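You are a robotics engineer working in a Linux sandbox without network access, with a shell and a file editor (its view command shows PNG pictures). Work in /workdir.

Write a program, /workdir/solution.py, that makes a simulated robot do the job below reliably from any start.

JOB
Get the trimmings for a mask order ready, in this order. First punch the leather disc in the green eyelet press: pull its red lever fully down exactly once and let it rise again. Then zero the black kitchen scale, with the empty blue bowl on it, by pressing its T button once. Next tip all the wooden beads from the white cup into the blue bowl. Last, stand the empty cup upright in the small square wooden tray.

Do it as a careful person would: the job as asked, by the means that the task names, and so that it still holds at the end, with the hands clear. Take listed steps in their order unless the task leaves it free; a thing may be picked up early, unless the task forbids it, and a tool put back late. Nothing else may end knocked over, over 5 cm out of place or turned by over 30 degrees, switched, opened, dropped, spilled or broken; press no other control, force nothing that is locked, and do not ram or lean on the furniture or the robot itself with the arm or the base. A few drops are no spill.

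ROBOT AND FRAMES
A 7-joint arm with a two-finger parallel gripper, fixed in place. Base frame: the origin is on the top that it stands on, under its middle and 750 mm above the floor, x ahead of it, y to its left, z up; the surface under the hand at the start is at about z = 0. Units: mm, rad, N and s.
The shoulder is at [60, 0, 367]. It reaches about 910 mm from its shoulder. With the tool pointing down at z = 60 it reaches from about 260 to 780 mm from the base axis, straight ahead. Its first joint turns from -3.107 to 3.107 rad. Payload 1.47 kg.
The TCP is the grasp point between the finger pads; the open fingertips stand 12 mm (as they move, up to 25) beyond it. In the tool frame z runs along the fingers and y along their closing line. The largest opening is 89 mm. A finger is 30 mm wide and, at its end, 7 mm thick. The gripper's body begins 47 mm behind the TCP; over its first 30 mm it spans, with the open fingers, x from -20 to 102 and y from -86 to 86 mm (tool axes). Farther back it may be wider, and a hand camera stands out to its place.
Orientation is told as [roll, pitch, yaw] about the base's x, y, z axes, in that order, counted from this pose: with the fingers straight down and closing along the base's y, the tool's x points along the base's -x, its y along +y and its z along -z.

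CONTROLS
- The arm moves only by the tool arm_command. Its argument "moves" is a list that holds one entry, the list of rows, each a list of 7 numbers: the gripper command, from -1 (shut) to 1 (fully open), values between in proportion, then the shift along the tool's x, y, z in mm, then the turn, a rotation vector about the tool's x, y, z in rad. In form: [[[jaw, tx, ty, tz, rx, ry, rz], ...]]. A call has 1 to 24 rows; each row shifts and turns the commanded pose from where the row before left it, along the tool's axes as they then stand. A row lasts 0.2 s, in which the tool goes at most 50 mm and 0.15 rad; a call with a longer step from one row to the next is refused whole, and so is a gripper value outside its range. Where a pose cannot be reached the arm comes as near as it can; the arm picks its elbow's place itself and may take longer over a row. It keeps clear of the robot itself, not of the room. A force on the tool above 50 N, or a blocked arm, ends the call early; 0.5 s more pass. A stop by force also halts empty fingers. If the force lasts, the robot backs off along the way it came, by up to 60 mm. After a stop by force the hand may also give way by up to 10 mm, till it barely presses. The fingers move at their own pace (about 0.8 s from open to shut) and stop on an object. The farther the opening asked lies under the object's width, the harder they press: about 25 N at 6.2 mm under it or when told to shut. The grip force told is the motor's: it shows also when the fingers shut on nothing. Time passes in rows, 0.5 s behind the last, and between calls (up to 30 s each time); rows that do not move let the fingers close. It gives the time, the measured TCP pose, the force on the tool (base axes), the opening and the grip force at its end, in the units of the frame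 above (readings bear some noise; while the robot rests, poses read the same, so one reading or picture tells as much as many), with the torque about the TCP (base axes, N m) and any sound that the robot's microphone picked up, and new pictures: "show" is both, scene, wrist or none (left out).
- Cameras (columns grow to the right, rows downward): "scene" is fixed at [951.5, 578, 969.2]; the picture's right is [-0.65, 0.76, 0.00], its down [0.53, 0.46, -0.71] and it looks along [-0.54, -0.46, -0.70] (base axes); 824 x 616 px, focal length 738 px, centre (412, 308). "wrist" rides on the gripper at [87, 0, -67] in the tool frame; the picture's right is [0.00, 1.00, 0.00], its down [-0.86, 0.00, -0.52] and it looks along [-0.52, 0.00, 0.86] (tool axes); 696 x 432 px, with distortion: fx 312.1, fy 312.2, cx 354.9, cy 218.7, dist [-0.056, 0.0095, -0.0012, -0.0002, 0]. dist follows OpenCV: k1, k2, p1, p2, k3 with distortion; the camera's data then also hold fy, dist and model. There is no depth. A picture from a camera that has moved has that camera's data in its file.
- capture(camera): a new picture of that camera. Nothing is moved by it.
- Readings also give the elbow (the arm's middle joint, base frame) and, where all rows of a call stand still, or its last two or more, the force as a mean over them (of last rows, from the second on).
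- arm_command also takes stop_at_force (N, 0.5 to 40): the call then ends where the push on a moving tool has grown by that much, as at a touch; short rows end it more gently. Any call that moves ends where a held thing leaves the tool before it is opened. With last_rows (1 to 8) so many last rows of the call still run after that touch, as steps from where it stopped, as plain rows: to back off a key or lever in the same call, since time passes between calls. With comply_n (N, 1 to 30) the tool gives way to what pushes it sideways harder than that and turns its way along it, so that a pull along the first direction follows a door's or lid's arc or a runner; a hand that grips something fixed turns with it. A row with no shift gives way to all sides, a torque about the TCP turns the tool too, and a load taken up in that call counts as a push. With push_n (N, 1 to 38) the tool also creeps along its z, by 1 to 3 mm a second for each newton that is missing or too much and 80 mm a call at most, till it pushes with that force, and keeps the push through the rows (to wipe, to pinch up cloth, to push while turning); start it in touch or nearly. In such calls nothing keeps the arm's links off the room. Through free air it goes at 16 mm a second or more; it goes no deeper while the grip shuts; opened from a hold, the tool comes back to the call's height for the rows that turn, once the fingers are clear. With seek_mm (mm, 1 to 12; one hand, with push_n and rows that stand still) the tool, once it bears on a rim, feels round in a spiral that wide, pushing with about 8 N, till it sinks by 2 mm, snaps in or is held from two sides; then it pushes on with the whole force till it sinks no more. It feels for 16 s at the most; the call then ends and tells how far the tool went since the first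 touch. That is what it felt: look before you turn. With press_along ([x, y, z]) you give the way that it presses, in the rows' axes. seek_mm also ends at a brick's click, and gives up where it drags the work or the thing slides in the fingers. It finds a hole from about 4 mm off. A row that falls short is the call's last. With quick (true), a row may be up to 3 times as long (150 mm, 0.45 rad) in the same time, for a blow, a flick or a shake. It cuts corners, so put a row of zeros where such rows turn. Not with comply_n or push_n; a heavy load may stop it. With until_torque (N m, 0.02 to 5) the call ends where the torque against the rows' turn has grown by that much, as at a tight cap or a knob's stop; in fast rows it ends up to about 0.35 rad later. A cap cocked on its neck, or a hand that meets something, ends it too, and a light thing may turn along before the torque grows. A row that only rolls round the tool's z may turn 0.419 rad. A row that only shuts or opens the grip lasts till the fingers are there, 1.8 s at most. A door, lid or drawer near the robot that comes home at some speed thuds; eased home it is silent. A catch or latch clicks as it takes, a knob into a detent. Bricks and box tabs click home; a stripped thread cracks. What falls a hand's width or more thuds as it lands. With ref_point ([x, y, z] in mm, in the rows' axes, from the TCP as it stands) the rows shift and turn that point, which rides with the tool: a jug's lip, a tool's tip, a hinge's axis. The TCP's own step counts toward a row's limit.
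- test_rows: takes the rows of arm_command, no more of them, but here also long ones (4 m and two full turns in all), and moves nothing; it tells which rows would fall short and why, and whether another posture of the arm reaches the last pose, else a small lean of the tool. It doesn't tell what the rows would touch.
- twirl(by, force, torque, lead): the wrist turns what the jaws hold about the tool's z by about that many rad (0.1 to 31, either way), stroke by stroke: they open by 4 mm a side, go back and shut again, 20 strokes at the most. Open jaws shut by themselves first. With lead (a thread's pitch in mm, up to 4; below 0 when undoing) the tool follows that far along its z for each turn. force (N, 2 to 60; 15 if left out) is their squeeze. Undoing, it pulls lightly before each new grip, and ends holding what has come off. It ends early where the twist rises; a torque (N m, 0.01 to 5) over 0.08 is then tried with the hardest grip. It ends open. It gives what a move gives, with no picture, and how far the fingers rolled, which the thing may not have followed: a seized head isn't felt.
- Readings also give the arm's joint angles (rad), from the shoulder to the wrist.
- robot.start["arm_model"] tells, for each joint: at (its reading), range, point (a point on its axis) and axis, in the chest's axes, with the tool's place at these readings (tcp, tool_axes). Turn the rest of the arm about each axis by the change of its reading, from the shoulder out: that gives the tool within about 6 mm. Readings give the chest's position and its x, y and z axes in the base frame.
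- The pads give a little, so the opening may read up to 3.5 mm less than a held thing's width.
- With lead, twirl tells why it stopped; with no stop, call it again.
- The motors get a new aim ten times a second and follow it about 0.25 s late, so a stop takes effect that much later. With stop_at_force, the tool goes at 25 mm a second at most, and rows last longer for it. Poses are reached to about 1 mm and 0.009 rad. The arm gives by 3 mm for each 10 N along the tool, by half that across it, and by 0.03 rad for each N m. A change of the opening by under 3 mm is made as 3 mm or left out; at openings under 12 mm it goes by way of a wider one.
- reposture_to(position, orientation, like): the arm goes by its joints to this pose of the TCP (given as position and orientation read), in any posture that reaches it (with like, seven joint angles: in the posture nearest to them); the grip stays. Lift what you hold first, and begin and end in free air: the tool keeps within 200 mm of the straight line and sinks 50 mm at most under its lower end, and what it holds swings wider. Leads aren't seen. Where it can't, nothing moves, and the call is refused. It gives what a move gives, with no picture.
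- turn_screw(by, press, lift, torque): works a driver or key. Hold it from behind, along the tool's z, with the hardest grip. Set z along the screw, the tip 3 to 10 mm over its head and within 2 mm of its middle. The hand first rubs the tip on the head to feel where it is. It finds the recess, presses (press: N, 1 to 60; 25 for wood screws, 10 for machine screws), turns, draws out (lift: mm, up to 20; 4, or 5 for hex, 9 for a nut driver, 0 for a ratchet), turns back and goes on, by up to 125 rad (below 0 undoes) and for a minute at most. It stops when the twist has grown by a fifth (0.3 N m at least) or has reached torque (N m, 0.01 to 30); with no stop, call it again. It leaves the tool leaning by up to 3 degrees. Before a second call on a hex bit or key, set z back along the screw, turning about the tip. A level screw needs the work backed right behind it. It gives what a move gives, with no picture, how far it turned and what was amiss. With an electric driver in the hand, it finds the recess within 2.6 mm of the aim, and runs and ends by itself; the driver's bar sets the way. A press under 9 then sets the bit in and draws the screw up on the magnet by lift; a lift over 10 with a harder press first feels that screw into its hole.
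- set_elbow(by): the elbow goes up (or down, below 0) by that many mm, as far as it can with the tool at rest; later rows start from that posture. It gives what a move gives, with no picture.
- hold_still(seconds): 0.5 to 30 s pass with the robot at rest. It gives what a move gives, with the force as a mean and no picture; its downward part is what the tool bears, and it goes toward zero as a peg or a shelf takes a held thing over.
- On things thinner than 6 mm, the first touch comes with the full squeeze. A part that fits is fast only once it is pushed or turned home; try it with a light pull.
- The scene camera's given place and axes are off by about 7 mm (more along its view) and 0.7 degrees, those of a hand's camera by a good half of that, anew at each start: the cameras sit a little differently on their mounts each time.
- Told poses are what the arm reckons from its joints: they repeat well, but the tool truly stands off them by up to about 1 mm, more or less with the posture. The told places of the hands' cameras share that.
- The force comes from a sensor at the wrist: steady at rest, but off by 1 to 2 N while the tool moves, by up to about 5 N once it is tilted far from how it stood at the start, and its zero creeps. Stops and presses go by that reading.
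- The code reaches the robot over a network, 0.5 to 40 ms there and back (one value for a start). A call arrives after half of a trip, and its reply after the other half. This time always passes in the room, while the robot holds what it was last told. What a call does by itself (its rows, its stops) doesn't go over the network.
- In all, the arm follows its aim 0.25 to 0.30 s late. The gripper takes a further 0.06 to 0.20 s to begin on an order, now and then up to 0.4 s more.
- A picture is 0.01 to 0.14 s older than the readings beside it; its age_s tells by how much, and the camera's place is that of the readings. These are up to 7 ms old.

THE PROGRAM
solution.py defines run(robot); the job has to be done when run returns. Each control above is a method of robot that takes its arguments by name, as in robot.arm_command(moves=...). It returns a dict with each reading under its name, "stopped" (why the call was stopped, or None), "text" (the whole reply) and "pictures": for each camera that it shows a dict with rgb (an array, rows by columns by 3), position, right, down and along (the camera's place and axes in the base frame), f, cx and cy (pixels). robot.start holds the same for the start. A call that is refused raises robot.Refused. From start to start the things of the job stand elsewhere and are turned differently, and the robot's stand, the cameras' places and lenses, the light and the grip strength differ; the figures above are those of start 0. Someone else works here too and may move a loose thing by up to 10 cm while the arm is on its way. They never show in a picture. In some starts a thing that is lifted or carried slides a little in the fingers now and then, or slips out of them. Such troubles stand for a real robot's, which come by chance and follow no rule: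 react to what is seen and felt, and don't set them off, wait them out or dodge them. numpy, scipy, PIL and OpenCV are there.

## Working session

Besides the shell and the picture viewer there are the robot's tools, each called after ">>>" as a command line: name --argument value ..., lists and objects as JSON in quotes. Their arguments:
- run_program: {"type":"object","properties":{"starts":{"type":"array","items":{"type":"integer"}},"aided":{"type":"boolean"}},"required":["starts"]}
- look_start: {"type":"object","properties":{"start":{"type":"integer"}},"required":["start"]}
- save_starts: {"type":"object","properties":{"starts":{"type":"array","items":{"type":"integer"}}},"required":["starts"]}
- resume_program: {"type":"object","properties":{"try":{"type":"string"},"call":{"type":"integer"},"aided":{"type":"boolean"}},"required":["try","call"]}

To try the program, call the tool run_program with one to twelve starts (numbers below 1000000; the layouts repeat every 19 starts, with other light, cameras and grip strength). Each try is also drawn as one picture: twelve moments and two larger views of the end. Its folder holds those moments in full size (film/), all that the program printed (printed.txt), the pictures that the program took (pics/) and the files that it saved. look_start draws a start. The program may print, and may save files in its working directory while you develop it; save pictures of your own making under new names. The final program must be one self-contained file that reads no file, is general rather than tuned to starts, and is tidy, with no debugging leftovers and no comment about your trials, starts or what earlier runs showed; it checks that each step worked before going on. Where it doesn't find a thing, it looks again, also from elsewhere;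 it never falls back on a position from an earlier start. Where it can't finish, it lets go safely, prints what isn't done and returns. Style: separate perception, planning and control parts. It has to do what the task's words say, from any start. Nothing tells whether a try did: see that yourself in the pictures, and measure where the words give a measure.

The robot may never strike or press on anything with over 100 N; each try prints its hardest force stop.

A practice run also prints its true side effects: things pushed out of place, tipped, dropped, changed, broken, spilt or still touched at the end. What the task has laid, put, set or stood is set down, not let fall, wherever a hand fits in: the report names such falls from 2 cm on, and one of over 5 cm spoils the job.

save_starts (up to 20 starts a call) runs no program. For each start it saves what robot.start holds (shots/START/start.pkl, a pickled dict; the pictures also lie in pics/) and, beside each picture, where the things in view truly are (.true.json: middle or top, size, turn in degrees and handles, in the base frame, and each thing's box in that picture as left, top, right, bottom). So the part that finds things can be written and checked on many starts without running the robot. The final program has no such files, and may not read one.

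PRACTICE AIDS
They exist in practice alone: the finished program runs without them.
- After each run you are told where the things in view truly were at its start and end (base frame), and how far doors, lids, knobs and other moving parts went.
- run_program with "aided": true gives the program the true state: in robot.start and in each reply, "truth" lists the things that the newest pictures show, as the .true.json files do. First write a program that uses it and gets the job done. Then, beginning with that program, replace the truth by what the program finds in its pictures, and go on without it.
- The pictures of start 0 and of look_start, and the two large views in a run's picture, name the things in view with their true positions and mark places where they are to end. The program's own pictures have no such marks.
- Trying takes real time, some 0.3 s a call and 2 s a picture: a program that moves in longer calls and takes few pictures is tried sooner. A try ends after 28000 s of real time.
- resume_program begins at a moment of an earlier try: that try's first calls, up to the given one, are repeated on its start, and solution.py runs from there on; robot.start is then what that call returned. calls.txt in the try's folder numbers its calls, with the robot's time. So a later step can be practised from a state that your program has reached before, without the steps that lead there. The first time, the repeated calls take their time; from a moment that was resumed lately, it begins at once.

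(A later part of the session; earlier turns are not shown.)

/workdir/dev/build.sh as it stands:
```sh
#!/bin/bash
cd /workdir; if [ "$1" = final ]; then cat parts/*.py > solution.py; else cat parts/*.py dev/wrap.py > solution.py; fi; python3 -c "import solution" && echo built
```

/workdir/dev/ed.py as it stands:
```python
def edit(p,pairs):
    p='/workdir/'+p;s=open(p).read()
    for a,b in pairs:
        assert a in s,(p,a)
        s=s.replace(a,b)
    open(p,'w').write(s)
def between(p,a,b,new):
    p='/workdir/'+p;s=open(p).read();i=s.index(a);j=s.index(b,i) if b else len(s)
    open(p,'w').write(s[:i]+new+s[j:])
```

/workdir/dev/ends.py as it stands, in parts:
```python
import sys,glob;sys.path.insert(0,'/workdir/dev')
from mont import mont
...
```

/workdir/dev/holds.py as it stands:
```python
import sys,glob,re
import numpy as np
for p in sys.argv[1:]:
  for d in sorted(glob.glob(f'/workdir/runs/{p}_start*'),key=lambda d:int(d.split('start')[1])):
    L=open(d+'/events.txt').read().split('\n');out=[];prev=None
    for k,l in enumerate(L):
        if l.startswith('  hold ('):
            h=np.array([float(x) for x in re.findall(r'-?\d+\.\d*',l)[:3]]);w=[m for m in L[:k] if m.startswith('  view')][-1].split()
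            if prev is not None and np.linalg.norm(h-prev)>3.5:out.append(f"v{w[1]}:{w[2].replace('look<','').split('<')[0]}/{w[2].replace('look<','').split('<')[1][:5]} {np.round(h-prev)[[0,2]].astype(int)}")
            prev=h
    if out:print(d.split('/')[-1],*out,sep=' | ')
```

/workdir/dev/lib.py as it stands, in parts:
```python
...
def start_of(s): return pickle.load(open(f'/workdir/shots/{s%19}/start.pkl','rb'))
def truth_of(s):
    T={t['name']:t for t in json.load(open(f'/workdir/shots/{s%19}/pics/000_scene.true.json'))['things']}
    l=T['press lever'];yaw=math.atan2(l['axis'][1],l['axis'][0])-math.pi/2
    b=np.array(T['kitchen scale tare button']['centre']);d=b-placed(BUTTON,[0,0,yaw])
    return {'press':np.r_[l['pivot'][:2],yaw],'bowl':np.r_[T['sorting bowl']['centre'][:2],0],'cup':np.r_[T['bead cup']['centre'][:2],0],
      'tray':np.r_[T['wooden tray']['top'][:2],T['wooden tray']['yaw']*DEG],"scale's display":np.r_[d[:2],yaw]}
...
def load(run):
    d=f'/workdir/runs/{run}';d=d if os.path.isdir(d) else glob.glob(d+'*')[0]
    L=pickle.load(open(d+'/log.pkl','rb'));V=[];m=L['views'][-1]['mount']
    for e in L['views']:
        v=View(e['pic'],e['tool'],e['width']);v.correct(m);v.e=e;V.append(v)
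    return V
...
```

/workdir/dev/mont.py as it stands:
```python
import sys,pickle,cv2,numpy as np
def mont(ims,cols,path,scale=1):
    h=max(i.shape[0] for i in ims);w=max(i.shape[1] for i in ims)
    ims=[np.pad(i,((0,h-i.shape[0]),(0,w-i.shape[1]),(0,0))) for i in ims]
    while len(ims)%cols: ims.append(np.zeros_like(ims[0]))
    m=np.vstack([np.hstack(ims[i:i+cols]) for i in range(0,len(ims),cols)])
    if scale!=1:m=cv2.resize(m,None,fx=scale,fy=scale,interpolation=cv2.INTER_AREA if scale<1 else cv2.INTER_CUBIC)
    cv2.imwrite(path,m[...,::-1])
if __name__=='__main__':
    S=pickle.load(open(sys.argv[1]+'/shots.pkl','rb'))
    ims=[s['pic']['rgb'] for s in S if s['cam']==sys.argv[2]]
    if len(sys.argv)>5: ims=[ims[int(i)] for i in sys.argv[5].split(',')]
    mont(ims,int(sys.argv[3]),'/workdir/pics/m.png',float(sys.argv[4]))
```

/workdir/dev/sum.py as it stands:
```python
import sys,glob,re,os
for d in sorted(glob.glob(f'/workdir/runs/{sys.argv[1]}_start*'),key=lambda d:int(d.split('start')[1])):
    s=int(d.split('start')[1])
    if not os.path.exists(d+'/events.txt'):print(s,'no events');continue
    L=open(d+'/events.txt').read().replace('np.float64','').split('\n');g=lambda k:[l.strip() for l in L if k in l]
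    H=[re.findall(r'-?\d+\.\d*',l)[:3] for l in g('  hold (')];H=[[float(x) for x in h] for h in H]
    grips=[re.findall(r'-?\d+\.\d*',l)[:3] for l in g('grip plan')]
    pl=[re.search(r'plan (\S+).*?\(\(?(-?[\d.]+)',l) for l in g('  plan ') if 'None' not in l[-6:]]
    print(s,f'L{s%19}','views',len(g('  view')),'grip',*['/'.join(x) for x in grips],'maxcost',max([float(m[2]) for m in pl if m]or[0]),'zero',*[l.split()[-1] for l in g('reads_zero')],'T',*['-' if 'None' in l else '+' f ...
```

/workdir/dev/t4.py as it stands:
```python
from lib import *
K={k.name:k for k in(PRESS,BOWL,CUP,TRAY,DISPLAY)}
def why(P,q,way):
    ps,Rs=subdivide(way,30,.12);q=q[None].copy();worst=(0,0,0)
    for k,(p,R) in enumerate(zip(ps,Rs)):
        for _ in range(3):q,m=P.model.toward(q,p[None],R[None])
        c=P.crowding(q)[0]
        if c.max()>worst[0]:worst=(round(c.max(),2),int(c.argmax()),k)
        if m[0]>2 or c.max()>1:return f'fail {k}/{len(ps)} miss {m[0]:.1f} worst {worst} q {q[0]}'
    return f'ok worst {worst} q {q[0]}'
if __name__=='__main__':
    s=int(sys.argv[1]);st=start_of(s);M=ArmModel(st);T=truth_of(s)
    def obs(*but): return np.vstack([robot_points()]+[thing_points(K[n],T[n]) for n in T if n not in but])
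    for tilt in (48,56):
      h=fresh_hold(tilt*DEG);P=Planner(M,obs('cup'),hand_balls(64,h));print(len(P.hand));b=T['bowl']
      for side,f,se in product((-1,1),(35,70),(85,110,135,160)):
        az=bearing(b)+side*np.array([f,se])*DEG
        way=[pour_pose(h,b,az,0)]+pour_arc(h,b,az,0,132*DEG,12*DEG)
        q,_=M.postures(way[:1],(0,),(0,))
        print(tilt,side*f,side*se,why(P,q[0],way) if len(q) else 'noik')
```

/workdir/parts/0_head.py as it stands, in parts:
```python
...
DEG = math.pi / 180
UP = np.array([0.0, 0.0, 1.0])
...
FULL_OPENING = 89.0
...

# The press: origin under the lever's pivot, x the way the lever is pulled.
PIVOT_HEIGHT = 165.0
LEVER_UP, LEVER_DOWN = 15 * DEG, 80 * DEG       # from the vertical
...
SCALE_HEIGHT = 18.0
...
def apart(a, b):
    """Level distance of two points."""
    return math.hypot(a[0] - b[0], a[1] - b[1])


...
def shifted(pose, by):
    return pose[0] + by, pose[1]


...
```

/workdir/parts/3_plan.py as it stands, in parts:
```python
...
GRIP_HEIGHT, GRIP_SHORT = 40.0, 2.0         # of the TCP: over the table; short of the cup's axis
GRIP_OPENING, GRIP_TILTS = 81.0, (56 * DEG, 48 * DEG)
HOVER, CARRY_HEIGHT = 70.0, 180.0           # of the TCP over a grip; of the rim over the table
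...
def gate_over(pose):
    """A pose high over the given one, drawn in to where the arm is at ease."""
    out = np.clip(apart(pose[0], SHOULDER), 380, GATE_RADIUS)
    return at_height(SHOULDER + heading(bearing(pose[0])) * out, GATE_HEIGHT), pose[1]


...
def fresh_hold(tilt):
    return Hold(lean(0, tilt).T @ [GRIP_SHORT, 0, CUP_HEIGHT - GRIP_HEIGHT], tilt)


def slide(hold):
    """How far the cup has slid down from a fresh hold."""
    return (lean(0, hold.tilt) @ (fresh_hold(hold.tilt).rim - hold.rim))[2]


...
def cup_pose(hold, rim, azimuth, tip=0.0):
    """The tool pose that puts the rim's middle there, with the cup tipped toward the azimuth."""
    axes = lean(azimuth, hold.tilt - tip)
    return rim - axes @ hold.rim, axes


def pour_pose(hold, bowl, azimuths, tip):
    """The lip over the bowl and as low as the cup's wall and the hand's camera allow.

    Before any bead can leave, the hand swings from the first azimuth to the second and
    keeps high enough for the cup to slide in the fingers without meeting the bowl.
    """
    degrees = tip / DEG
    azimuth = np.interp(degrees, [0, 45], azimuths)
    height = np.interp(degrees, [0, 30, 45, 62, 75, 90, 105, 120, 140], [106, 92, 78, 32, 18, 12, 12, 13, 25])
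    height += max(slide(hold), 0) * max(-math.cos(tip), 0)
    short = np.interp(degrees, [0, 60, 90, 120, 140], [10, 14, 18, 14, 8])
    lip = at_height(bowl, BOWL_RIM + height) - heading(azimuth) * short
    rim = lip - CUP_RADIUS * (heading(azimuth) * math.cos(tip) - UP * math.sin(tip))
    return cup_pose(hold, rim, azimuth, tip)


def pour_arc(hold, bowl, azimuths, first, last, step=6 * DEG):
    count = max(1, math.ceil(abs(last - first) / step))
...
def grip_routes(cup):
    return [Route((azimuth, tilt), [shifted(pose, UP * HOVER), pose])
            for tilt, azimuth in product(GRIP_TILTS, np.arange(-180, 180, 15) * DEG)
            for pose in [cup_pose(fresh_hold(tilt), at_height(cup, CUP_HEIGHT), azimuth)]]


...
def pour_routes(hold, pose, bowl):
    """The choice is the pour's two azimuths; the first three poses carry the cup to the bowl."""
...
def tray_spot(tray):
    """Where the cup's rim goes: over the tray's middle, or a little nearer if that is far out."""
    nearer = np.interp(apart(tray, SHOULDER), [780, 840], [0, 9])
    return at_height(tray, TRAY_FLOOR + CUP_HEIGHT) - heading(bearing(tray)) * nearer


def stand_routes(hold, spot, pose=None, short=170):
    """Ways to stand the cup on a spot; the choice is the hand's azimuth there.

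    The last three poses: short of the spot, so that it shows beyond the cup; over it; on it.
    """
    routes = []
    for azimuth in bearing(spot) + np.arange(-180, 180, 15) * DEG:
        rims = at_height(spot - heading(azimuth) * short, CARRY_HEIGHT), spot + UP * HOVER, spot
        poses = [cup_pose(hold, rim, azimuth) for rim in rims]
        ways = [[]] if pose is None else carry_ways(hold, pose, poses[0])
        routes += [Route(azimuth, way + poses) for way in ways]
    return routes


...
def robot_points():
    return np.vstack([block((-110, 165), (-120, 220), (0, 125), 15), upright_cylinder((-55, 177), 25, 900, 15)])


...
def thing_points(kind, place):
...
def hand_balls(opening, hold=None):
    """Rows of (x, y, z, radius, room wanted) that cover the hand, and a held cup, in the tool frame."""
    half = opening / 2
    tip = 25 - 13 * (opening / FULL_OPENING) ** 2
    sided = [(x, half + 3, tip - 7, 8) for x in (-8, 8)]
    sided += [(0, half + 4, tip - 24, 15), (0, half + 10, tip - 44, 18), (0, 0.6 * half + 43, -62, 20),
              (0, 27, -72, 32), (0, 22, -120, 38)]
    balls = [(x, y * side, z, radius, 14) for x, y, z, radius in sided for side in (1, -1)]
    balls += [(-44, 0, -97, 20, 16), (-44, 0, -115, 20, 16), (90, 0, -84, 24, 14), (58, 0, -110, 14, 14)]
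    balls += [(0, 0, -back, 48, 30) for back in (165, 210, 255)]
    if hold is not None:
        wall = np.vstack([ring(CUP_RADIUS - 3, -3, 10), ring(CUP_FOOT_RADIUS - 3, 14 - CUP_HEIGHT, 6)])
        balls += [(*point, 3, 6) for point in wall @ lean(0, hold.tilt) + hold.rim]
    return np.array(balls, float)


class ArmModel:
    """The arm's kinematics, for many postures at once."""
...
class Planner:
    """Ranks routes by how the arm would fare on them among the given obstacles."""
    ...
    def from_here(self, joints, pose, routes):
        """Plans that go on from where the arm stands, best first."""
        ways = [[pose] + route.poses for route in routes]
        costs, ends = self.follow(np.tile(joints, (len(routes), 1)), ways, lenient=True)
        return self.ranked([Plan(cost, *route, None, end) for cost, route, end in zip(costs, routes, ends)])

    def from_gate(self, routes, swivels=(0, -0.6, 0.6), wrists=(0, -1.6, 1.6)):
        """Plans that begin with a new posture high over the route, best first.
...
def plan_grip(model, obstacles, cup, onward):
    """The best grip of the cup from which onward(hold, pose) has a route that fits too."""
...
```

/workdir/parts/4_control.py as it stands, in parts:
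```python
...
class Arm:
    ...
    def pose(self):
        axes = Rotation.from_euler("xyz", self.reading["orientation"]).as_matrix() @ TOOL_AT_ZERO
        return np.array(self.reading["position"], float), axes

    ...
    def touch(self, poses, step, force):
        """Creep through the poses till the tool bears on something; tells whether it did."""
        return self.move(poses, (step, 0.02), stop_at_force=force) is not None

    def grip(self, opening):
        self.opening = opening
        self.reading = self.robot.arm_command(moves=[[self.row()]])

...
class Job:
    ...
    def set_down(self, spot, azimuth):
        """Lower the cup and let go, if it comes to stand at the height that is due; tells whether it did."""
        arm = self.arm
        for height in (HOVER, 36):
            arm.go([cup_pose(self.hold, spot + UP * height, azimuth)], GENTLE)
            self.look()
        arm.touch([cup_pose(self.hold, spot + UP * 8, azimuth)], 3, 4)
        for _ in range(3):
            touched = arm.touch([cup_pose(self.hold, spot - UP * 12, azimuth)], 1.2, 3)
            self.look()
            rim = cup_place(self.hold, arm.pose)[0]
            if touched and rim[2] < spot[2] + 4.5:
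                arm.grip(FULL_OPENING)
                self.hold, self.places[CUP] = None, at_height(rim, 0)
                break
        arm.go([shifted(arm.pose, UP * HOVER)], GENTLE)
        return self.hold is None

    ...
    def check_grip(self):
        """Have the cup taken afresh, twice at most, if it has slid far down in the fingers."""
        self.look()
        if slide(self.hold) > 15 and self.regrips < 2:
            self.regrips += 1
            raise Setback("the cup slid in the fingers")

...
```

```bash
cd /workdir; ls runs | tail -3; grep -n "GRIP_HEIGHT" parts/*.py; cat > dev/t35.py <<'EOF'
import lib
from t4 import *
runs={}
for d in sorted(glob.glob('/workdir/runs/01[016]_start*')+glob.glob('/workdir/runs/020_start*')):
    if os.path.exists(d+'/log.pkl'):runs[int(d.split('start')[1])%19]=d
H=float(sys.argv[1]);lib.GRIP_HEIGHT=H
for s in range(19):
    T=truth_of(s);M=ArmModel(start_of(s));cl=pickle.load(open(runs[s]+'/log.pkl','rb'))['clutter'] if s in runs else np.zeros((0,3))
    obs=lambda *but:np.vstack([robot_points(),cl]+[thing_points(K[n],T[n]) for n in T if n not in but])
    g=plan_grip(M,obs('cup'),T['cup'],lambda h,p:pour_routes(h,p,T['bowl']))
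    if g is None:print(H,s,None);continue
    h=fresh_hold(g.choice[1]);p=Planner(M,obs('cup'),hand_balls(64,h)).from_here(g.end,g.poses[-1],pour_routes(h,g.poses[-1],T['bowl']))
    t=Planner(M,obs('cup','tray'),hand_balls(64,h)).from_gate(stand_routes(h,tray_spot(T['tray'])))
    print(H,s,len(cl),round(g.cost,2),np.array(g.choice)/DEG,'pour',len(p),round(p[0].cost,2),'tray',len(t),round(t[0].cost,2),flush=True)
EOF
cd dev; (python3 t35.py 40 > /tmp/a40 &  python3 t35.py 32 > /tmp/a32; wait); paste /tmp/a40 /tmp/a32
```

```text
020_start210
021_start26
022_start26
parts/3_plan.py:9:GRIP_HEIGHT, GRIP_SHORT = 40.0, 2.0         # of the TCP: over the table; short of the cup's axis
parts/3_plan.py:126:    return Hold(lean(0, tilt).T @ [GRIP_SHORT, 0, CUP_HEIGHT - GRIP_HEIGHT], tilt)
40.0 0 5818 0.52 [120.  56.] pour 27 0.56 tray 37 0.31	32.0 0 5818 0.54 [120.  56.] pour 27 0.85 tray 37 0.32
40.0 1 4612 0.47 [120.  56.] pour 24 0.48 tray 66 0.31	32.0 1 4612 0.49 [120.  56.] pour 24 0.82 tray 65 0.32
40.0 2 3733 0.47 [150.  56.] pour 24 0.7 tray 46 0.34	32.0 2 3733 0.49 [150.  56.] pour 24 0.89 tray 45 0.34
40.0 3 4213 0.37 [105.  56.] pour 16 0.88 tray 64 0.32	32.0 3 4213 0.35 [120.  56.] pour 14 1.49 tray 60 0.33
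40.0 4 4819 0.5 [105.  56.] pour 18 0.51 tray 40 0.35	32.0 4 4819 0.52 [105.  56.] pour 18 0.85 tray 39 0.39
40.0 5 4385 0.47 [150.  56.] pour 24 0.64 tray 37 0.39	32.0 5 4385 0.49 [150.  56.] pour 24 0.86 tray 34 0.41
40.0 6 5136 0.52 [135.  56.] pour 18 0.57 tray 21 0.54	32.0 6 5136 0.54 [135.  56.] pour 18 0.9 tray 20 0.63
40.0 7 4236 0.52 [165.  56.] pour 24 1.04 tray 63 0.31	32.0 7 4236 0.96 [165.  56.] pour 24 1.06 tray 63 0.32
40.0 8 4415 0.47 [105.  56.] pour 24 0.49 tray 25 0.31	32.0 8 4415 0.73 [105.  56.] pour 21 1.07 tray 19 0.31
40.0 9 4208 0.47 [150.  56.] pour 24 0.78 tray 63 0.32	32.0 9 4208 0.49 [150.  56.] pour 24 0.92 tray 56 0.33
40.0 10 3613 0.47 [135.  56.] pour 24 0.48 tray 71 0.32	32.0 10 3613 0.5 [120.  56.] pour 24 0.83 tray 71 0.33
40.0 11 6684 0.57 [45. 56.] pour 17 0.61 tray 39 0.4	32.0 11 6684 1.28 [45. 56.] pour 17 1.12 tray 33 0.41
40.0 12 3846 0.46 [105.  56.] pour 24 0.47 tray 32 0.3	32.0 12 3846 0.38 [135.  56.] pour 14 1.04 tray 32 0.31
40.0 13 4620 1.76 [-60.  56.] pour 8 2.38 tray 58 0.31	32.0 13 4620 0.46 [75. 48.] pour 12 4.37 tray 72 0.3
40.0 14 3663 0.37 [105.  56.] pour 14 0.86 tray 62 0.32	32.0 14 3663 0.39 [105.  56.] pour 12 1.1 tray 62 0.33
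40.0 15 6420 0.47 [90. 56.] pour 24 0.76 tray 77 0.31	32.0 15 6420 0.49 [90. 56.] pour 24 0.96 tray 75 0.32
40.0 16 5140 0.45 [105.  56.] pour 24 0.62 tray 78 0.33	32.0 16 5140 0.48 [105.  56.] pour 24 0.86 tray 77 0.33
40.0 17 5240 1.45 [-30.  56.] pour 8 1.92 tray 35 0.31	32.0 17 5240 1.1 [ 0. 48.] pour 5 2.68 tray 38 0.31
40.0 18 4979 0.48 [150.  56.] pour 24 0.75 tray 65 0.31	32.0 18 4979 0.5 [150.  56.] pour 24 0.91 tray 65 0.31
```

```bash
cd /workdir; cat > /tmp/e.py <<'EOF'
import sys; sys.path.insert(0,'/workdir/dev')
from ed import *
edit('parts/3_plan.py',[("GRIP_HEIGHT, GRIP_SHORT = 40.0, 2.0         # of the TCP: over the table; short of the cup's axis\n",
"GRIP_HEIGHT, GRIP_SHORT = 32.0, 2.0         # of the TCP: over the table; short of the cup's axis\nFINGER_ROOM = 8.0                           # under the fingertips in that grip\n"),
('''def stand_routes(hold''','''def landing(hold, spot):
    """Where the rim is once the cup stands or, if it has slid far up, the fingertips are down."""
    return spot + UP * max(0, -slide(hold) - FINGER_ROOM)


def stand_routes(hold'''),
("spot + UP * HOVER, spot\n","spot + UP * HOVER, landing(hold, spot)\n")])
edit('parts/4_control.py',[("rim[2] < spot[2] + 4.5:\n                arm.grip(FULL_OPENING)","rim[2] < landing(self.hold, spot)[2] + 4.5:\n                arm.grip(GRIP_OPENING)"),
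("arm.touch([cup_pose(self.hold, spot + UP * 8, azimuth)], 3, 4)","arm.touch([cup_pose(self.hold, landing(self.hold, spot) + UP * 8, azimuth)], 3, 4)"),
("slide(self.hold) > 15 and","slide(self.hold) > 12 and")])
EOF
python3 /tmp/e.py; dev/build.sh; cd dev; cat > t36.py <<'EOF'
from t4 import *
runs={}
for d in sorted(glob.glob('/workdir/runs/01[016]_start*')+glob.glob('/workdir/runs/020_start*')):
    if os.path.exists(d+'/log.pkl'):runs[int(d.split('start')[1])%19]=d
for s in (13,17,11,3):
    T=truth_of(s);M=ArmModel(start_of(s));cl=pickle.load(open(runs[s]+'/log.pkl','rb'))['clutter']
    obs=lambda *but:np.vstack([robot_points(),cl]+[thing_points(K[n],T[n]) for n in T if n not in but])
    g=plan_grip(M,obs('cup'),T['cup'],lambda h,p:pour_routes(h,p,T['bowl']))
    h=fresh_hold(g.choice[1]);P=Planner(M,obs('cup'),hand_balls(64,h));p=P.from_here(g.end,g.poses[-1],pour_routes(h,g.poses[-1],T['bowl']))[0]
    print(s,np.array(g.choice)/DEG,g.cost,why(Planner(M,obs('cup'),hand_balls(81)),g.end,g.poses[::-1]+[gate_over(g.poses[0])]),'\n  ',p.choice/DEG,p.cost,why(P,g.end,[g.poses[-1]]+p.poses),len(P.hand))
EOF
python3 t36.py
```

```text
built
13 [75. 48.] 0.4587221104357898 ok worst (np.float64(0.1), 0, 0) q [ 0.02 -0.06 -0.02  1.85 -2.28 -1.24  1.58] 
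   [ 42.76 137.76] 4.371915500308727 ok worst (np.float64(0.55), 16, 52) q [ 1.24  1.14 -0.94  2.39 -1.94  0.69  0.37] 37
17 [ 0. 48.] 1.1005927842176393 ok worst (np.float64(0.17), 31, 9) q [ 0.53 -0.51  0.29  2.3  -0.63  0.82  1.15] 
   [ -37.24 -102.24] 2.684788593321642 ok worst (np.float64(0.54), 16, 48) q [-1.3   1.19  0.74  1.73  0.54  1.29  0.75] 37
11 [45. 56.] 1.2840557573030575 ok worst (np.float64(0.26), 0, 0) q [-1.39  0.51  1.96  2.19 -0.61  0.23  0.13] 
   [ 70.04 105.04] 1.1248455459888107 ok worst (np.float64(0.21), 43, 0) q [ 0.39  1.34  0.51  0.99 -1.58  1.91 -0.76] 37
3 [120.  56.] 0.35270326468688995 ok worst (np.float64(0.05), 1, 0) q [-0.65  0.62  0.82  1.12  0.49  1.94 -1.84] 
   [42.76 77.76] 1.4900332111005858 ok worst (np.float64(0.28), 39, 43) q [ 0.37  0.88 -0.16  1.75 -0.98  1.49 -0.5 ] 37
```

```bash
cd /workdir/dev; cat > t37.py <<'EOF'
from t4 import *
runs={}
for d in sorted(glob.glob('/workdir/runs/01[016]_start*')+glob.glob('/workdir/runs/020_start*')):
    if os.path.exists(d+'/log.pkl'):runs[int(d.split('start')[1])%19]=d
for s in (13,17):
    T=truth_of(s);M=ArmModel(start_of(s));cl=pickle.load(open(runs[s]+'/log.pkl','rb'))['clutter']
    obs=lambda *but:np.vstack([robot_points(),cl]+[thing_points(K[n],T[n]) for n in T if n not in but])
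    G=Planner(M,obs('cup'),hand_balls(81));out=[];seen=set()
    for g in G.from_gate(grip_routes(T['cup']))[:120]:
        h=fresh_hold(g.choice[1]);P=Planner(M,obs('cup'),hand_balls(64,h));p=P.from_here(g.end,g.poses[-1],pour_routes(h,g.poses[-1],T['bowl']))
        if p:out.append((g.cost+p[0].cost,g,p[0],P))
    for c,g,p,P in sorted(out,key=lambda o:o[0]):
        if g.choice in seen or len(seen)>4:continue
        seen.add(g.choice);print(s,np.array(g.choice)/DEG,round(g.cost,2),why(G,g.end,g.poses[::-1]+[gate_over(g.poses[0])])[9:38],p.choice/DEG,round(p.cost,2),why(P,g.end,[g.poses[-1]]+p.poses)[9:38])
T=truth_of(13);M=ArmModel(start_of(13))
for tilt in (56,48):
    h=fresh_hold(tilt*DEG);hb=hand_balls(64,h);tree=cKDTree(np.vstack([thing_points(K[n],T[n]) for n in('bowl',"scale's display")]));o=[]
    for tip in range(60,133,8):
        p=pour_pose(h,T['bowl'],np.array([40,135])*DEG,tip*DEG);m=p[0]+hb[:,:3]@p[1].T;r=np.minimum(tree.query(m)[0],m[:,2])-hb[:,3];o.append(f'{tip}:{r[16]:.0f}/{np.delete(r[:21],16).min():.0f}')
    print(tilt,*o)
EOF
python3 t37.py
```

```text
13 [75. 48.] 0.46 (np.float64(0.1), 0, 0) q [ 0 [ 42.76 137.76] 4.37 (np.float64(0.55), 16, 52) q 
13 [-15.  48.] 2.79 (np.float64(0.16), 31, 8) q [ [ -37.24 -102.24] 4.38 (np.float64(0.54), 16, 44) q 
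13 [ 0. 48.] 4.16 (np.float64(0.27), 31, 9) q [ [ -37.24 -102.24] 4.42 (np.float64(0.54), 16, 44) q 
13 [-30.  48.] 3.54 (np.float64(0.49), 1, 0) q [  [ -67.24 -102.24] 5.24 (np.float64(0.54), 16, 41) q 
13 [75. 56.] 0.77 (np.float64(0.19), 0, 0) q [- [ -37.24 -102.24] 8.14 (np.float64(0.63), 43, 33) q 
17 [ 0. 48.] 1.1 (np.float64(0.17), 31, 9) q [ [ -37.24 -102.24] 2.68 (np.float64(0.54), 16, 48) q 
17 [-15.  48.] 1.04 (np.float64(0.06), 0, 0) q [  [ -37.24 -102.24] 2.94 (np.float64(0.54), 16, 48) q 
17 [-15.  56.] 2.31 (np.float64(0.05), 0, 0) q [  [ -37.24 -102.24] 2.83 (np.float64(0.21), 0, 0) q [-
17 [ 0. 56.] 2.64 (np.float64(0.05), 0, 0) q [  [ -37.24 -102.24] 3.08 (np.float64(0.21), 0, 0) q [-
17 [15. 48.] 2.93 (np.float64(0.17), 31, 10) q  [ -67.24 -102.24] 2.97 (np.float64(0.54), 16, 43) q 
56 60:107/34 68:87/27 76:69/24 84:56/25 92:43/26 100:34/30 108:26/33 116:20/36 124:17/40 132:17/46
48 60:93/34 68:72/27 76:54/24 84:40/25 92:28/26 100:19/30 108:12/34 116:9/37 124:8/42 132:6/42
```

```bash
cd /workdir; cat > /tmp/e.py <<'EOF'
import sys; sys.path.insert(0,'/workdir/dev')
from ed import *
edit('parts/0_head.py',[("\n# The press: origin","CAMERA, CAMERA_RADIUS = np.array([90.0, 0.0, -84.0]), 24.0      # a ball round its housing\n\n# The press: origin")])
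edit('parts/3_plan.py',[('''    return cup_pose(hold, rim, azimuth, tip)


def pour_arc''','''    pose = cup_pose(hold, rim, azimuth, tip)
    camera_room = (pose[0] + pose[1] @ CAMERA)[2] - CAMERA_RADIUS - SCALE_HEIGHT
    return shifted(pose, UP * max(0, 16 - camera_room))


def pour_arc'''),("(90, 0, -84, 24, 14)","(*CAMERA, CAMERA_RADIUS, 14)")])
EOF
python3 /tmp/e.py; sed -n 22,30p parts/0_head.py; dev/build.sh; cd dev; python3 t37.py
```

```text
DEG = math.pi / 180
UP = np.array([0.0, 0.0, 1.0])
TOOL_AT_ZERO = np.diag([-1.0, 1.0, -1.0])
SHOULDER = np.array([60.0, 0.0, 367.0])
FULL_OPENING = 89.0
SHUT_FINGERTIP = np.array([-15.5, 0.0, 25.0])   # its lowest edge when the tool leans
CAMERA, CAMERA_RADIUS = np.array([90.0, 0.0, -84.0]), 24.0      # a ball round its housing

# The press: origin under the lever's pivot, x the way the lever is pulled.
built
13 [75. 48.] 0.46 (np.float64(0.1), 0, 0) q [ 0 [ 42.76 137.76] 4.32 (np.float64(0.56), 16, 52) q 
13 [-15.  48.] 2.79 (np.float64(0.16), 31, 8) q [ [ -67.24 -102.24] 4.38 (np.float64(0.55), 16, 41) q 
13 [ 0. 48.] 4.16 (np.float64(0.27), 31, 9) q [ [ -37.24 -102.24] 4.44 (np.float64(0.55), 16, 44) q 
13 [-30.  48.] 3.54 (np.float64(0.49), 1, 0) q [  [ -67.24 -102.24] 5.27 (np.float64(0.55), 16, 41) q 
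13 [75. 56.] 0.77 (np.float64(0.19), 0, 0) q [- [ -37.24 -102.24] 8.14 (np.float64(0.63), 43, 33) q 
17 [ 0. 48.] 1.1 (np.float64(0.17), 31, 9) q [ [ -37.24 -102.24] 2.71 (np.float64(0.55), 16, 48) q 
17 [-15.  48.] 1.04 (np.float64(0.06), 0, 0) q [  [ -37.24 -102.24] 2.96 (np.float64(0.55), 16, 48) q 
17 [-15.  56.] 2.31 (np.float64(0.05), 0, 0) q [  [ -37.24 -102.24] 2.83 (np.float64(0.21), 0, 0) q [-
17 [ 0. 56.] 2.64 (np.float64(0.05), 0, 0) q [  [ -37.24 -102.24] 3.08 (np.float64(0.21), 0, 0) q [-
17 [15. 48.] 2.93 (np.float64(0.17), 31, 10) q  [ -67.24 -102.24] 2.99 (np.float64(0.55), 16, 43) q 
56 60:107/34 68:87/27 76:69/24 84:56/25 92:43/26 100:34/30 108:26/33 116:20/36 124:17/40 132:17/46
48 60:93/34 68:72/27 76:54/24 84:40/25 92:28/26 100:19/30 108:12/34 116:9/37 124:8/43 132:6/46
```

>>> run_program --starts '[298,302,296,293,292,288,289,290,287,294]'

```text
start 298: the program ran to its end; ended at 206 s after 110 calls; force stops 0; side effects: none; picture: runs/023_start298/film.png
truly, at the start (base frame, mm): press lever middle [500.0, 254.0, 224.0], turned to -0.0 degrees (shut 0.0, open 65.0); kitchen scale tare button middle [585.0, -206.0, 19.0], slid to -0.0 (shut 0.0, open 2.0); bead cup middle [419.0, 196.0, 30.0], turned -52.0 degrees; sorting bowl middle [530.0, -102.0, 41.0], turned 0.0 degrees; wooden tray top [620.0, -317.0, 4.0], turned -43.0 degrees
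truly, at the end (base frame, mm): press lever middle [500.0, 254.0, 224.0], turned to -0.0 degrees (shut 0.0, open 65.0); kitchen scale tare button middle [585.0, -206.0, 19.0], slid to -0.0 (shut 0.0, open 2.0); bead cup middle [621.0, -314.0, 34.0], turned -111.0 degrees; sorting bowl middle [530.0, -102.0, 41.0], turned 0.0 degrees; wooden tray top [620.0, -317.0, 4.0], turned -43.0 degrees
truly, parts that move: press lever turns from 0 (shut) to 65 (open) degrees: -0 at the start, -0 to 65 on the way, -0 at the end; kitchen scale tare button slides from 0 (shut) to 2 (open) mm: -0 at the start, -0 to 1.6 on the way, -0 at the end; press ram slides from 0 (shut) to 24 (open) mm: -0 at the start, -0 to 23.5 on the way, -0 at the end; roll of sticky tape turns from 0 (shut) to 360 (open) degrees: 0 at the start, 0 to 0 on the way, 0 at the end; zero key slides from 0 (shut) to 2 (open) mm: -0 at the start, -0 to -0 on the way, -0 at the end; count key slides from 0 (shut) to 2 (open) mm: -0 at the start, -0 to -0 on the way, -0 at the end

start 302: the program ran to its end; ended at 229 s after 151 calls; force stops 0; side effects: none; picture: runs/023_start302/film.png
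truly, at the start (base frame, mm): press lever middle [500.0, 254.0, 224.0], turned to -0.0 degrees (shut 0.0, open 65.0); kitchen scale tare button middle [585.0, -206.0, 19.0], slid to -0.0 (shut 0.0, open 2.0); bead cup middle [421.0, 280.0, 30.0], turned 90.0 degrees; sorting bowl middle [530.0, -102.0, 41.0], turned 0.0 degrees; wooden tray top [385.0, -400.0, 4.0], turned 171.0 degrees; press ram middle [500.0, 240.0, 109.0], slid to -0.0 (shut 0.0, open 24.0)
truly, at the end (base frame, mm): press lever middle [500.0, 254.0, 224.0], turned to -0.0 degrees (shut 0.0, open 65.0); kitchen scale tare button middle [585.0, -206.0, 19.0], slid to -0.0 (shut 0.0, open 2.0); bead cup middle [421.0, 280.0, 30.0], turned 90.0 degrees; sorting bowl middle [530.0, -102.0, 41.0], turned 0.0 degrees; wooden tray top [385.0, -400.0, 4.0], turned 171.0 degrees
truly, parts that move: press lever turns from 0 (shut) to 65 (open) degrees: -0 at the start, -0 to 65 on the way, -0 at the end; kitchen scale tare button slides from 0 (shut) to 2 (open) mm: -0 at the start, -0 to 1.6 on the way, -0 at the end; press ram slides from 0 (shut) to 24 (open) mm: -0 at the start, -0 to 23.5 on the way, -0 at the end; roll of sticky tape turns from 0 (shut) to 360 (open) degrees: 0 at the start, 0 to 0 on the way, 0 at the end; zero key slides from 0 (shut) to 2 (open) mm: -0 at the start, -0 to -0 on the way, -0 at the end; count key slides from 0 (shut) to 2 (open) mm: -0 at the start, -0 to -0 on the way, -0 at the end
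Trying again: no clear way to the cup.
Trying again: no clear way to the cup.
Trying again: no clear way to the cup.
Trying again: no clear way to the cup.
Stopped: no clear way to the cup. Not done: tip the beads into the bowl; stand the cup in the tray.

start 296: the program ran to its end; ended at 207 s after 122 calls; force stops 0; side effects: none; picture: runs/023_start296/film.png
truly, at the start (base frame, mm): press lever middle [386.0, 392.0, 224.0], turned to -0.0 degrees (shut 0.0, open 65.0); kitchen scale tare button middle [771.0, 126.0, 19.0], slid to -0.0 (shut 0.0, open 2.0); bead cup middle [586.0, 308.0, 30.0], turned 153.0 degrees; sorting bowl middle [659.0, 161.0, 41.0], turned 45.0 degrees; wooden tray top [870.0, -74.0, 4.0], turned -27.0 degrees
truly, at the end (base frame, mm): press lever middle [386.0, 392.0, 224.0], turned to -0.0 degrees (shut 0.0, open 65.0); kitchen scale tare button middle [771.0, 126.0, 19.0], slid to -0.0 (shut 0.0, open 2.0); bead cup middle [862.0, -75.0, 34.0], turned 132.0 degrees; sorting bowl middle [659.0, 161.0, 41.0], turned 45.0 degrees; wooden tray top [870.0, -74.0, 4.0], turned -27.0 degrees
truly, parts that move: press lever turns from 0 (shut) to 65 (open) degrees: -0 at the start, -0 to 65 on the way, -0 at the end; kitchen scale tare button slides from 0 (shut) to 2 (open) mm: -0 at the start, -0 to 1.5 on the way, -0 at the end; press ram slides from 0 (shut) to 24 (open) mm: -0 at the start, -0 to 23.5 on the way, -0 at the end; roll of sticky tape turns from 0 (shut) to 360 (open) degrees: 0 at the start, 0 to 0 on the way, 0 at the end; zero key slides from 0 (shut) to 2 (open) mm: -0 at the start, -0 to -0 on the way, -0 at the end; count key slides from 0 (shut) to 2 (open) mm: -0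 at the start, -0 to -0 on the way, -0 at the end

start 293: the program ran to its end; ended at 193 s after 103 calls; force stops 0; side effects: none; picture: runs/023_start293/film.png
truly, at the start (base frame, mm): press lever middle [386.0, 392.0, 224.0], turned to -0.0 degrees (shut 0.0, open 65.0); kitchen scale tare button middle [771.0, 126.0, 19.0], slid to -0.0 (shut 0.0, open 2.0); bead cup middle [502.0, 266.0, 30.0], turned -49.0 degrees; sorting bowl middle [659.0, 161.0, 41.0], turned 45.0 degrees; wooden tray top [689.0, -108.0, 4.0], turned 19.0 degrees
truly, at the end (base frame, mm): press lever middle [386.0, 392.0, 224.0], turned to -0.0 degrees (shut 0.0, open 65.0); kitchen scale tare button middle [771.0, 126.0, 19.0], slid to -0.0 (shut 0.0, open 2.0); bead cup middle [688.0, -111.0, 34.0], turned -105.0 degrees; sorting bowl middle [659.0, 161.0, 41.0], turned 45.0 degrees; wooden tray top [689.0, -108.0, 4.0], turned 19.0 degrees
truly, parts that move: press lever turns from 0 (shut) to 65 (open) degrees: -0 at the start, -0 to 65 on the way, -0 at the end; kitchen scale tare button slides from 0 (shut) to 2 (open) mm: -0 at the start, -0 to 1.4 on the way, -0 at the end; press ram slides from 0 (shut) to 24 (open) mm: -0 at the start, -0 to 23.5 on the way, -0 at the end; roll of sticky tape turns from 0 (shut) to 360 (open) degrees: 0 at the start, 0 to 0 on the way, 0 at the end; zero key slides from 0 (shut) to 2 (open) mm: -0 at the start, -0 to -0 on the way, -0 at the end; count key slides from 0 (shut) to 2 (open) mm: -0 at the start, -0 to -0 on the way, -0 at the end

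start 292: the program ran to its end; ended at 190 s after 105 calls; force stops 0; side effects: none; picture: runs/023_start292/film.png
truly, at the start (base frame, mm): press lever middle [386.0, 392.0, 224.0], turned to -0.0 degrees (shut 0.0, open 65.0); kitchen scale tare button middle [771.0, 126.0, 19.0], slid to -0.0 (shut 0.0, open 2.0); bead cup middle [238.0, 269.0, 30.0], turned 163.0 degrees; sorting bowl middle [659.0, 161.0, 41.0], turned 45.0 degrees; wooden tray top [612.0, -225.0, 4.0], turned -58.0 degrees
truly, at the end (base frame, mm): press lever middle [386.0, 392.0, 224.0], turned to -0.0 degrees (shut 0.0, open 65.0); kitchen scale tare button middle [771.0, 126.0, 19.0], slid to -0.0 (shut 0.0, open 2.0); bead cup middle [611.0, -225.0, 34.0], turned 51.0 degrees; sorting bowl middle [659.0, 161.0, 41.0], turned 45.0 degrees; wooden tray top [612.0, -225.0, 4.0], turned -58.0 degrees
truly, parts that move: press lever turns from 0 (shut) to 65 (open) degrees: -0 at the start, -0 to 65 on the way, -0 at the end; kitchen scale tare button slides from 0 (shut) to 2 (open) mm: -0 at the start, -0 to 1.4 on the way, -0 at the end; press ram slides from 0 (shut) to 24 (open) mm: -0 at the start, -0 to 23.5 on the way, -0 at the end; roll of sticky tape turns from 0 (shut) to 360 (open) degrees: 0 at the start, 0 to 0 on the way, 0 at the end; zero key slides from 0 (shut) to 2 (open) mm: -0 at the start, -0 to -0 on the way, -0 at the end; count key slides from 0 (shut) to 2 (open) mm: -0 at the start, -0 to -0 on the way, -0 at the end

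start 288: the program ran to its end; ended at 216 s after 116 calls; force stops 0; side effects: none; picture: runs/023_start288/film.png
truly, at the start (base frame, mm): press lever middle [500.0, 254.0, 224.0], turned to -0.0 degrees (shut 0.0, open 65.0); kitchen scale tare button middle [585.0, -206.0, 19.0], slid to -0.0 (shut 0.0, open 2.0); bead cup middle [551.0, 107.0, 30.0], turned -65.0 degrees; sorting bowl middle [530.0, -102.0, 41.0], turned 0.0 degrees; wooden tray top [610.0, -428.0, 4.0], turned 152.0 degrees
truly, at the end (base frame, mm): press lever middle [500.0, 254.0, 224.0], turned to -0.0 degrees (shut 0.0, open 65.0); kitchen scale tare button middle [585.0, -206.0, 19.0], slid to -0.0 (shut 0.0, open 2.0); bead cup middle [610.0, -425.0, 34.0], turned 91.0 degrees; sorting bowl middle [530.0, -102.0, 41.0], turned 0.0 degrees; wooden tray top [610.0, -428.0, 4.0], turned 152.0 degrees
truly, parts that move: press lever turns from 0 (shut) to 65 (open) degrees: -0 at the start, -0 to 65 on the way, -0 at the end; kitchen scale tare button slides from 0 (shut) to 2 (open) mm: -0 at the start, -0 to 1.5 on the way, -0 at the end; press ram slides from 0 (shut) to 24 (open) mm: -0 at the start, -0 to 23.5 on the way, -0 at the end; roll of sticky tape turns from 0 (shut) to 360 (open) degrees: 0 at the start, 0 to 0 on the way, 0 at the end; zero key slides from 0 (shut) to 2 (open) mm: -0 at the start, -0 to -0 on the way, -0 at the end; count key slides from 0 (shut) to 2 (open) mm: -0 at the start, -0 to -0 on the way, -0 at the end

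start 289: the program ran to its end; ended at 197 s after 103 calls; force stops 0; side effects: none; picture: runs/023_start289/film.png
truly, at the start (base frame, mm): press lever middle [421.0, 357.0, 224.0], turned to -0.0 degrees (shut 0.0, open 65.0); kitchen scale tare button middle [807.0, 91.0, 19.0], slid to -0.0 (shut 0.0, open 2.0); bead cup middle [535.0, 210.0, 30.0], turned -175.0 degrees; sorting bowl middle [694.0, 126.0, 41.0], turned 45.0 degrees; wooden tray top [795.0, -316.0, 4.0], turned 62.0 degrees
truly, at the end (base frame, mm): press lever middle [421.0, 357.0, 224.0], turned to -0.0 degrees (shut 0.0, open 65.0); kitchen scale tare button middle [807.0, 91.0, 19.0], slid to -0.0 (shut 0.0, open 2.0); bead cup middle [790.0, -316.0, 34.0], turned 87.0 degrees; sorting bowl middle [694.0, 126.0, 41.0], turned 45.0 degrees; wooden tray top [795.0, -316.0, 4.0], turned 62.0 degrees
truly, parts that move: press lever turns from 0 (shut) to 65 (open) degrees: -0 at the start, -0 to 65 on the way, -0 at the end; kitchen scale tare button slides from 0 (shut) to 2 (open) mm: -0 at the start, -0 to 1.4 on the way, -0 at the end; press ram slides from 0 (shut) to 24 (open) mm: -0 at the start, -0 to 23.5 on the way, -0 at the end; roll of sticky tape turns from 0 (shut) to 360 (open) degrees: 0 at the start, 0 to 0 on the way, 0 at the end; zero key slides from 0 (shut) to 2 (open) mm: -0 at the start, -0 to -0 on the way, -0 at the end; count key slides from 0 (shut) to 2 (open) mm: -0 at the start, -0 to -0 on the way, -0 at the end

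start 290: the program ran to its end; ended at 187 s after 107 calls; force stops 0; side effects: none; picture: runs/023_start290/film.png
truly, at the start (base frame, mm): press lever middle [386.0, 392.0, 224.0], turned to -0.0 degrees (shut 0.0, open 65.0); kitchen scale tare button middle [771.0, 126.0, 19.0], slid to -0.0 (shut 0.0, open 2.0); bead cup middle [373.0, 242.0, 30.0], turned -121.0 degrees; sorting bowl middle [659.0, 161.0, 41.0], turned 45.0 degrees; wooden tray top [839.0, 13.0, 4.0], turned 85.0 degrees
truly, at the end (base frame, mm): press lever middle [386.0, 392.0, 224.0], turned to -0.0 degrees (shut 0.0, open 65.0); kitchen scale tare button middle [771.0, 126.0, 19.0], slid to -0.0 (shut 0.0, open 2.0); bead cup middle [837.0, 13.0, 34.0], turned 91.0 degrees; sorting bowl middle [681.0, 111.0, 41.0], turned 44.0 degrees; wooden tray top [839.0, 13.0, 4.0], turned 85.0 degrees
truly, parts that move: press lever turns from 0 (shut) to 65 (open) degrees: -0 at the start, -0 to 65 on the way, -0 at the end; kitchen scale tare button slides from 0 (shut) to 2 (open) mm: -0 at the start, -0 to 1.5 on the way, -0 at the end; press ram slides from 0 (shut) to 24 (open) mm: -0 at the start, -0 to 23.5 on the way, -0 at the end; roll of sticky tape turns from 0 (shut) to 360 (open) degrees: 0 at the start, 0 to 0 on the way, 0 at the end; zero key slides from 0 (shut) to 2 (open) mm: -0 at the start, -0 to -0 on the way, -0 at the end; count key slides from 0 (shut) to 2 (open) mm: -0 at the start, -0 to -0 on the way, -0 at the end

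start 287: the program ran to its end; ended at 225 s after 124 calls; force stops 0; side effects: none; picture: runs/023_start287/film.png
truly, at the start (base frame, mm): press lever middle [386.0, 392.0, 224.0], turned to -0.0 degrees (shut 0.0, open 65.0); kitchen scale tare button middle [771.0, 127.0, 19.0], slid to -0.0 (shut 0.0, open 2.0); bead cup middle [350.0, 227.0, 30.0], turned -84.0 degrees; sorting bowl middle [659.0, 161.0, 41.0], turned 45.0 degrees; wooden tray top [827.0, -40.0, 4.0], turned 46.0 degrees
truly, at the end (base frame, mm): press lever middle [386.0, 392.0, 224.0], turned to -0.0 degrees (shut 0.0, open 65.0); kitchen scale tare button middle [771.0, 127.0, 19.0], slid to -0.0 (shut 0.0, open 2.0); bead cup middle [827.0, -34.0, 34.0], turned -177.0 degrees; sorting bowl middle [659.0, 161.0, 41.0], turned 45.0 degrees; wooden tray top [827.0, -40.0, 4.0], turned 46.0 degrees
truly, parts that move: press lever turns from 0 (shut) to 65 (open) degrees: -0 at the start, -0 to 65 on the way, -0 at the end; kitchen scale tare button slides from 0 (shut) to 2 (open) mm: -0 at the start, -0 to 1.5 on the way, -0 at the end; press ram slides from 0 (shut) to 24 (open) mm: -0 at the start, -0 to 23.5 on the way, -0 at the end; roll of sticky tape turns from 0 (shut) to 360 (open) degrees: 0 at the start, 0 to 0 on the way, 0 at the end; zero key slides from 0 (shut) to 2 (open) mm: -0 at the start, -0 to -0 on the way, -0 at the end; count key slides from 0 (shut) to 2 (open) mm: -0 at the start, -0 to -0 on the way, -0 at the end

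start 294: the program ran to its end; ended at 189 s after 105 calls; force stops 0; side effects: none; picture: runs/023_start294/film.png
truly, at the start (base frame, mm): press lever middle [386.0, 392.0, 224.0], turned to -0.0 degrees (shut 0.0, open 65.0); kitchen scale tare button middle [771.0, 126.0, 19.0], slid to -0.0 (shut 0.0, open 2.0); bead cup middle [351.0, 205.0, 30.0], turned 86.0 degrees; sorting bowl middle [659.0, 161.0, 41.0], turned 45.0 degrees; wooden tray top [794.0, -106.0, 4.0], turned -99.0 degrees
truly, at the end (base frame, mm): press lever middle [386.0, 392.0, 224.0], turned to -0.0 degrees (shut 0.0, open 65.0); kitchen scale tare button middle [771.0, 126.0, 19.0], slid to -0.0 (shut 0.0, open 2.0); bead cup middle [789.0, -108.0, 34.0], turned -12.0 degrees; sorting bowl middle [659.0, 161.0, 41.0], turned 45.0 degrees; wooden tray top [794.0, -106.0, 4.0], turned -99.0 degrees
truly, parts that move: press lever turns from 0 (shut) to 65 (open) degrees: -0 at the start, -0 to 65 on the way, -0 at the end; kitchen scale tare button slides from 0 (shut) to 2 (open) mm: -0 at the start, -0 to 1.4 on the way, -0 at the end; press ram slides from 0 (shut) to 24 (open) mm: -0 at the start, -0 to 23.5 on the way, -0 at the end; roll of sticky tape turns from 0 (shut) to 360 (open) degrees: 0 at the start, 0 to 0 on the way, 0 at the end; zero key slides from 0 (shut) to 2 (open) mm: -0 at the start, -0 to -0 on the way, -0 at the end; count key slides from 0 (shut) to 2 (open) mm: -0 at the start, -0 to -0 on the way, -0 at the end
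```

```bash
cd /workdir; python3 dev/sum.py 023 | cut -c1-210; python3 dev/holds.py 023; cd dev; cat > t38.py <<'EOF'
import lib
from t4 import *
L=pickle.load(open('/workdir/runs/023_start302/log.pkl','rb'));cl=L['clutter'];pl=L['views'][12]['places'];T=truth_of(302);M=ArmModel(start_of(302))
print({k:pl[k]-T[k] for k in T});print('clutter near cup',cl[np.hypot(*(cl[:,:2]-pl['cup'][:2]).T)<70].shape)
for H in (32.,36.,40.):
  lib.GRIP_HEIGHT=H
  for name,c in (('clutter',cl),('none',cl[:0])):
    obs=np.vstack([robot_points(),c]+[thing_points(K[n],pl[n]) for n in pl if n!='cup'])
    G=Planner(M,obs,hand_balls(81)).from_gate(grip_routes(pl['cup']));g=plan_grip(M,obs,pl['cup'],lambda h,p:pour_routes(h,p,pl['bowl']))
    print(H,name,len(G),len({x.choice for x in G}),g and (round(g.cost,2),np.array(g.choice)/DEG))
h=fresh_hold(48*DEG)
for tip in (108,124,132):
    p=pour_pose(h,T['bowl'],np.array([40,135])*DEG,tip*DEG);c=p[0]+p[1]@CAMERA;print(tip,'camera z',round(c[2]),'from bowl axis',round(apart(c,T['bowl'])))
EOF
python3 t38.py
```

```text
287 L2 views 34 grip 0.49/150./56. maxcost 0.92 zero True T + + beads F nohold 0 last [0.82, -1.18, 27.86]
288 L3 views 29 grip 0.54/105./56. maxcost 1.26 zero True T + + beads F F nohold 0 last [0.59, -0.54, 28.68]
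289 L4 views 28 grip 0.52/105./56. maxcost 1.13 zero True T + + beads F nohold 0 last [3.77, -0.85, 28.04]
290 L5 views 29 grip 0.46/165./56. maxcost 0.79 zero True T + + beads F nohold 0 last [3.04, -0.72, 29.98]
292 L7 views 28 grip 0.78/165./56. maxcost 0.91 zero True T + + beads F nohold 0 last [1.37, 0.18, 26.47]
293 L8 views 28 grip 0.68/105./56. maxcost 0.87 zero True T + + beads F nohold 0 last [4.72, -0.42, 31.73]
294 L9 views 28 grip 0.49/150./56. maxcost 0.97 zero True T + + beads F nohold 0 last [1.23, -0.57, 27.51]
296 L11 views 34 grip 0.99/45./56. maxcost 2.95 zero True T + + beads F nohold 0 last [3.81, -0.16, 33.78]
298 L13 views 28 grip 0.48/75./48. maxcost 4.35 zero True T + + beads F nohold 1 last [2.57, -2.93, 27.13]
302 L17 views 37 grip 0.2 0.2 0.2 0.2 0.2 maxcost 0.82 zero True T + + beads nohold 0 last [] SETBACK no clear way to the cup SETBACK no clear way to the cup SETBACK no clear way to the cup SETBACK no clear way
023_start296 | v22:check_grip/appro [2 5]
023_start298 | v16:check_grip/appro [1 0]
{'press': array([ 0.44, -0.44,  6.28]), 'bowl': array([-0.81, -1.24, -0.04]), 'cup': array([-0.2 , -0.2 ,  0.01]), 'tray': array([-0.38,  2.13, -1.57]), "scale's display": array([-0.64, -0.15,  6.28])}
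clutter near cup (152, 3)
32.0 clutter 0 0 None
32.0 none 35 11 (np.float64(1.11), array([ 0., 48.]))
36.0 clutter 0 0 None
36.0 none 59 18 (np.float64(1.04), array([ 0., 48.]))
40.0 clutter 0 0 None
40.0 none 59 18 (np.float64(0.66), array([-30.,  48.]))
108 camera z 80 from bowl axis 94
124 camera z 58 from bowl axis 93
132 camera z 58 from bowl axis 91
```

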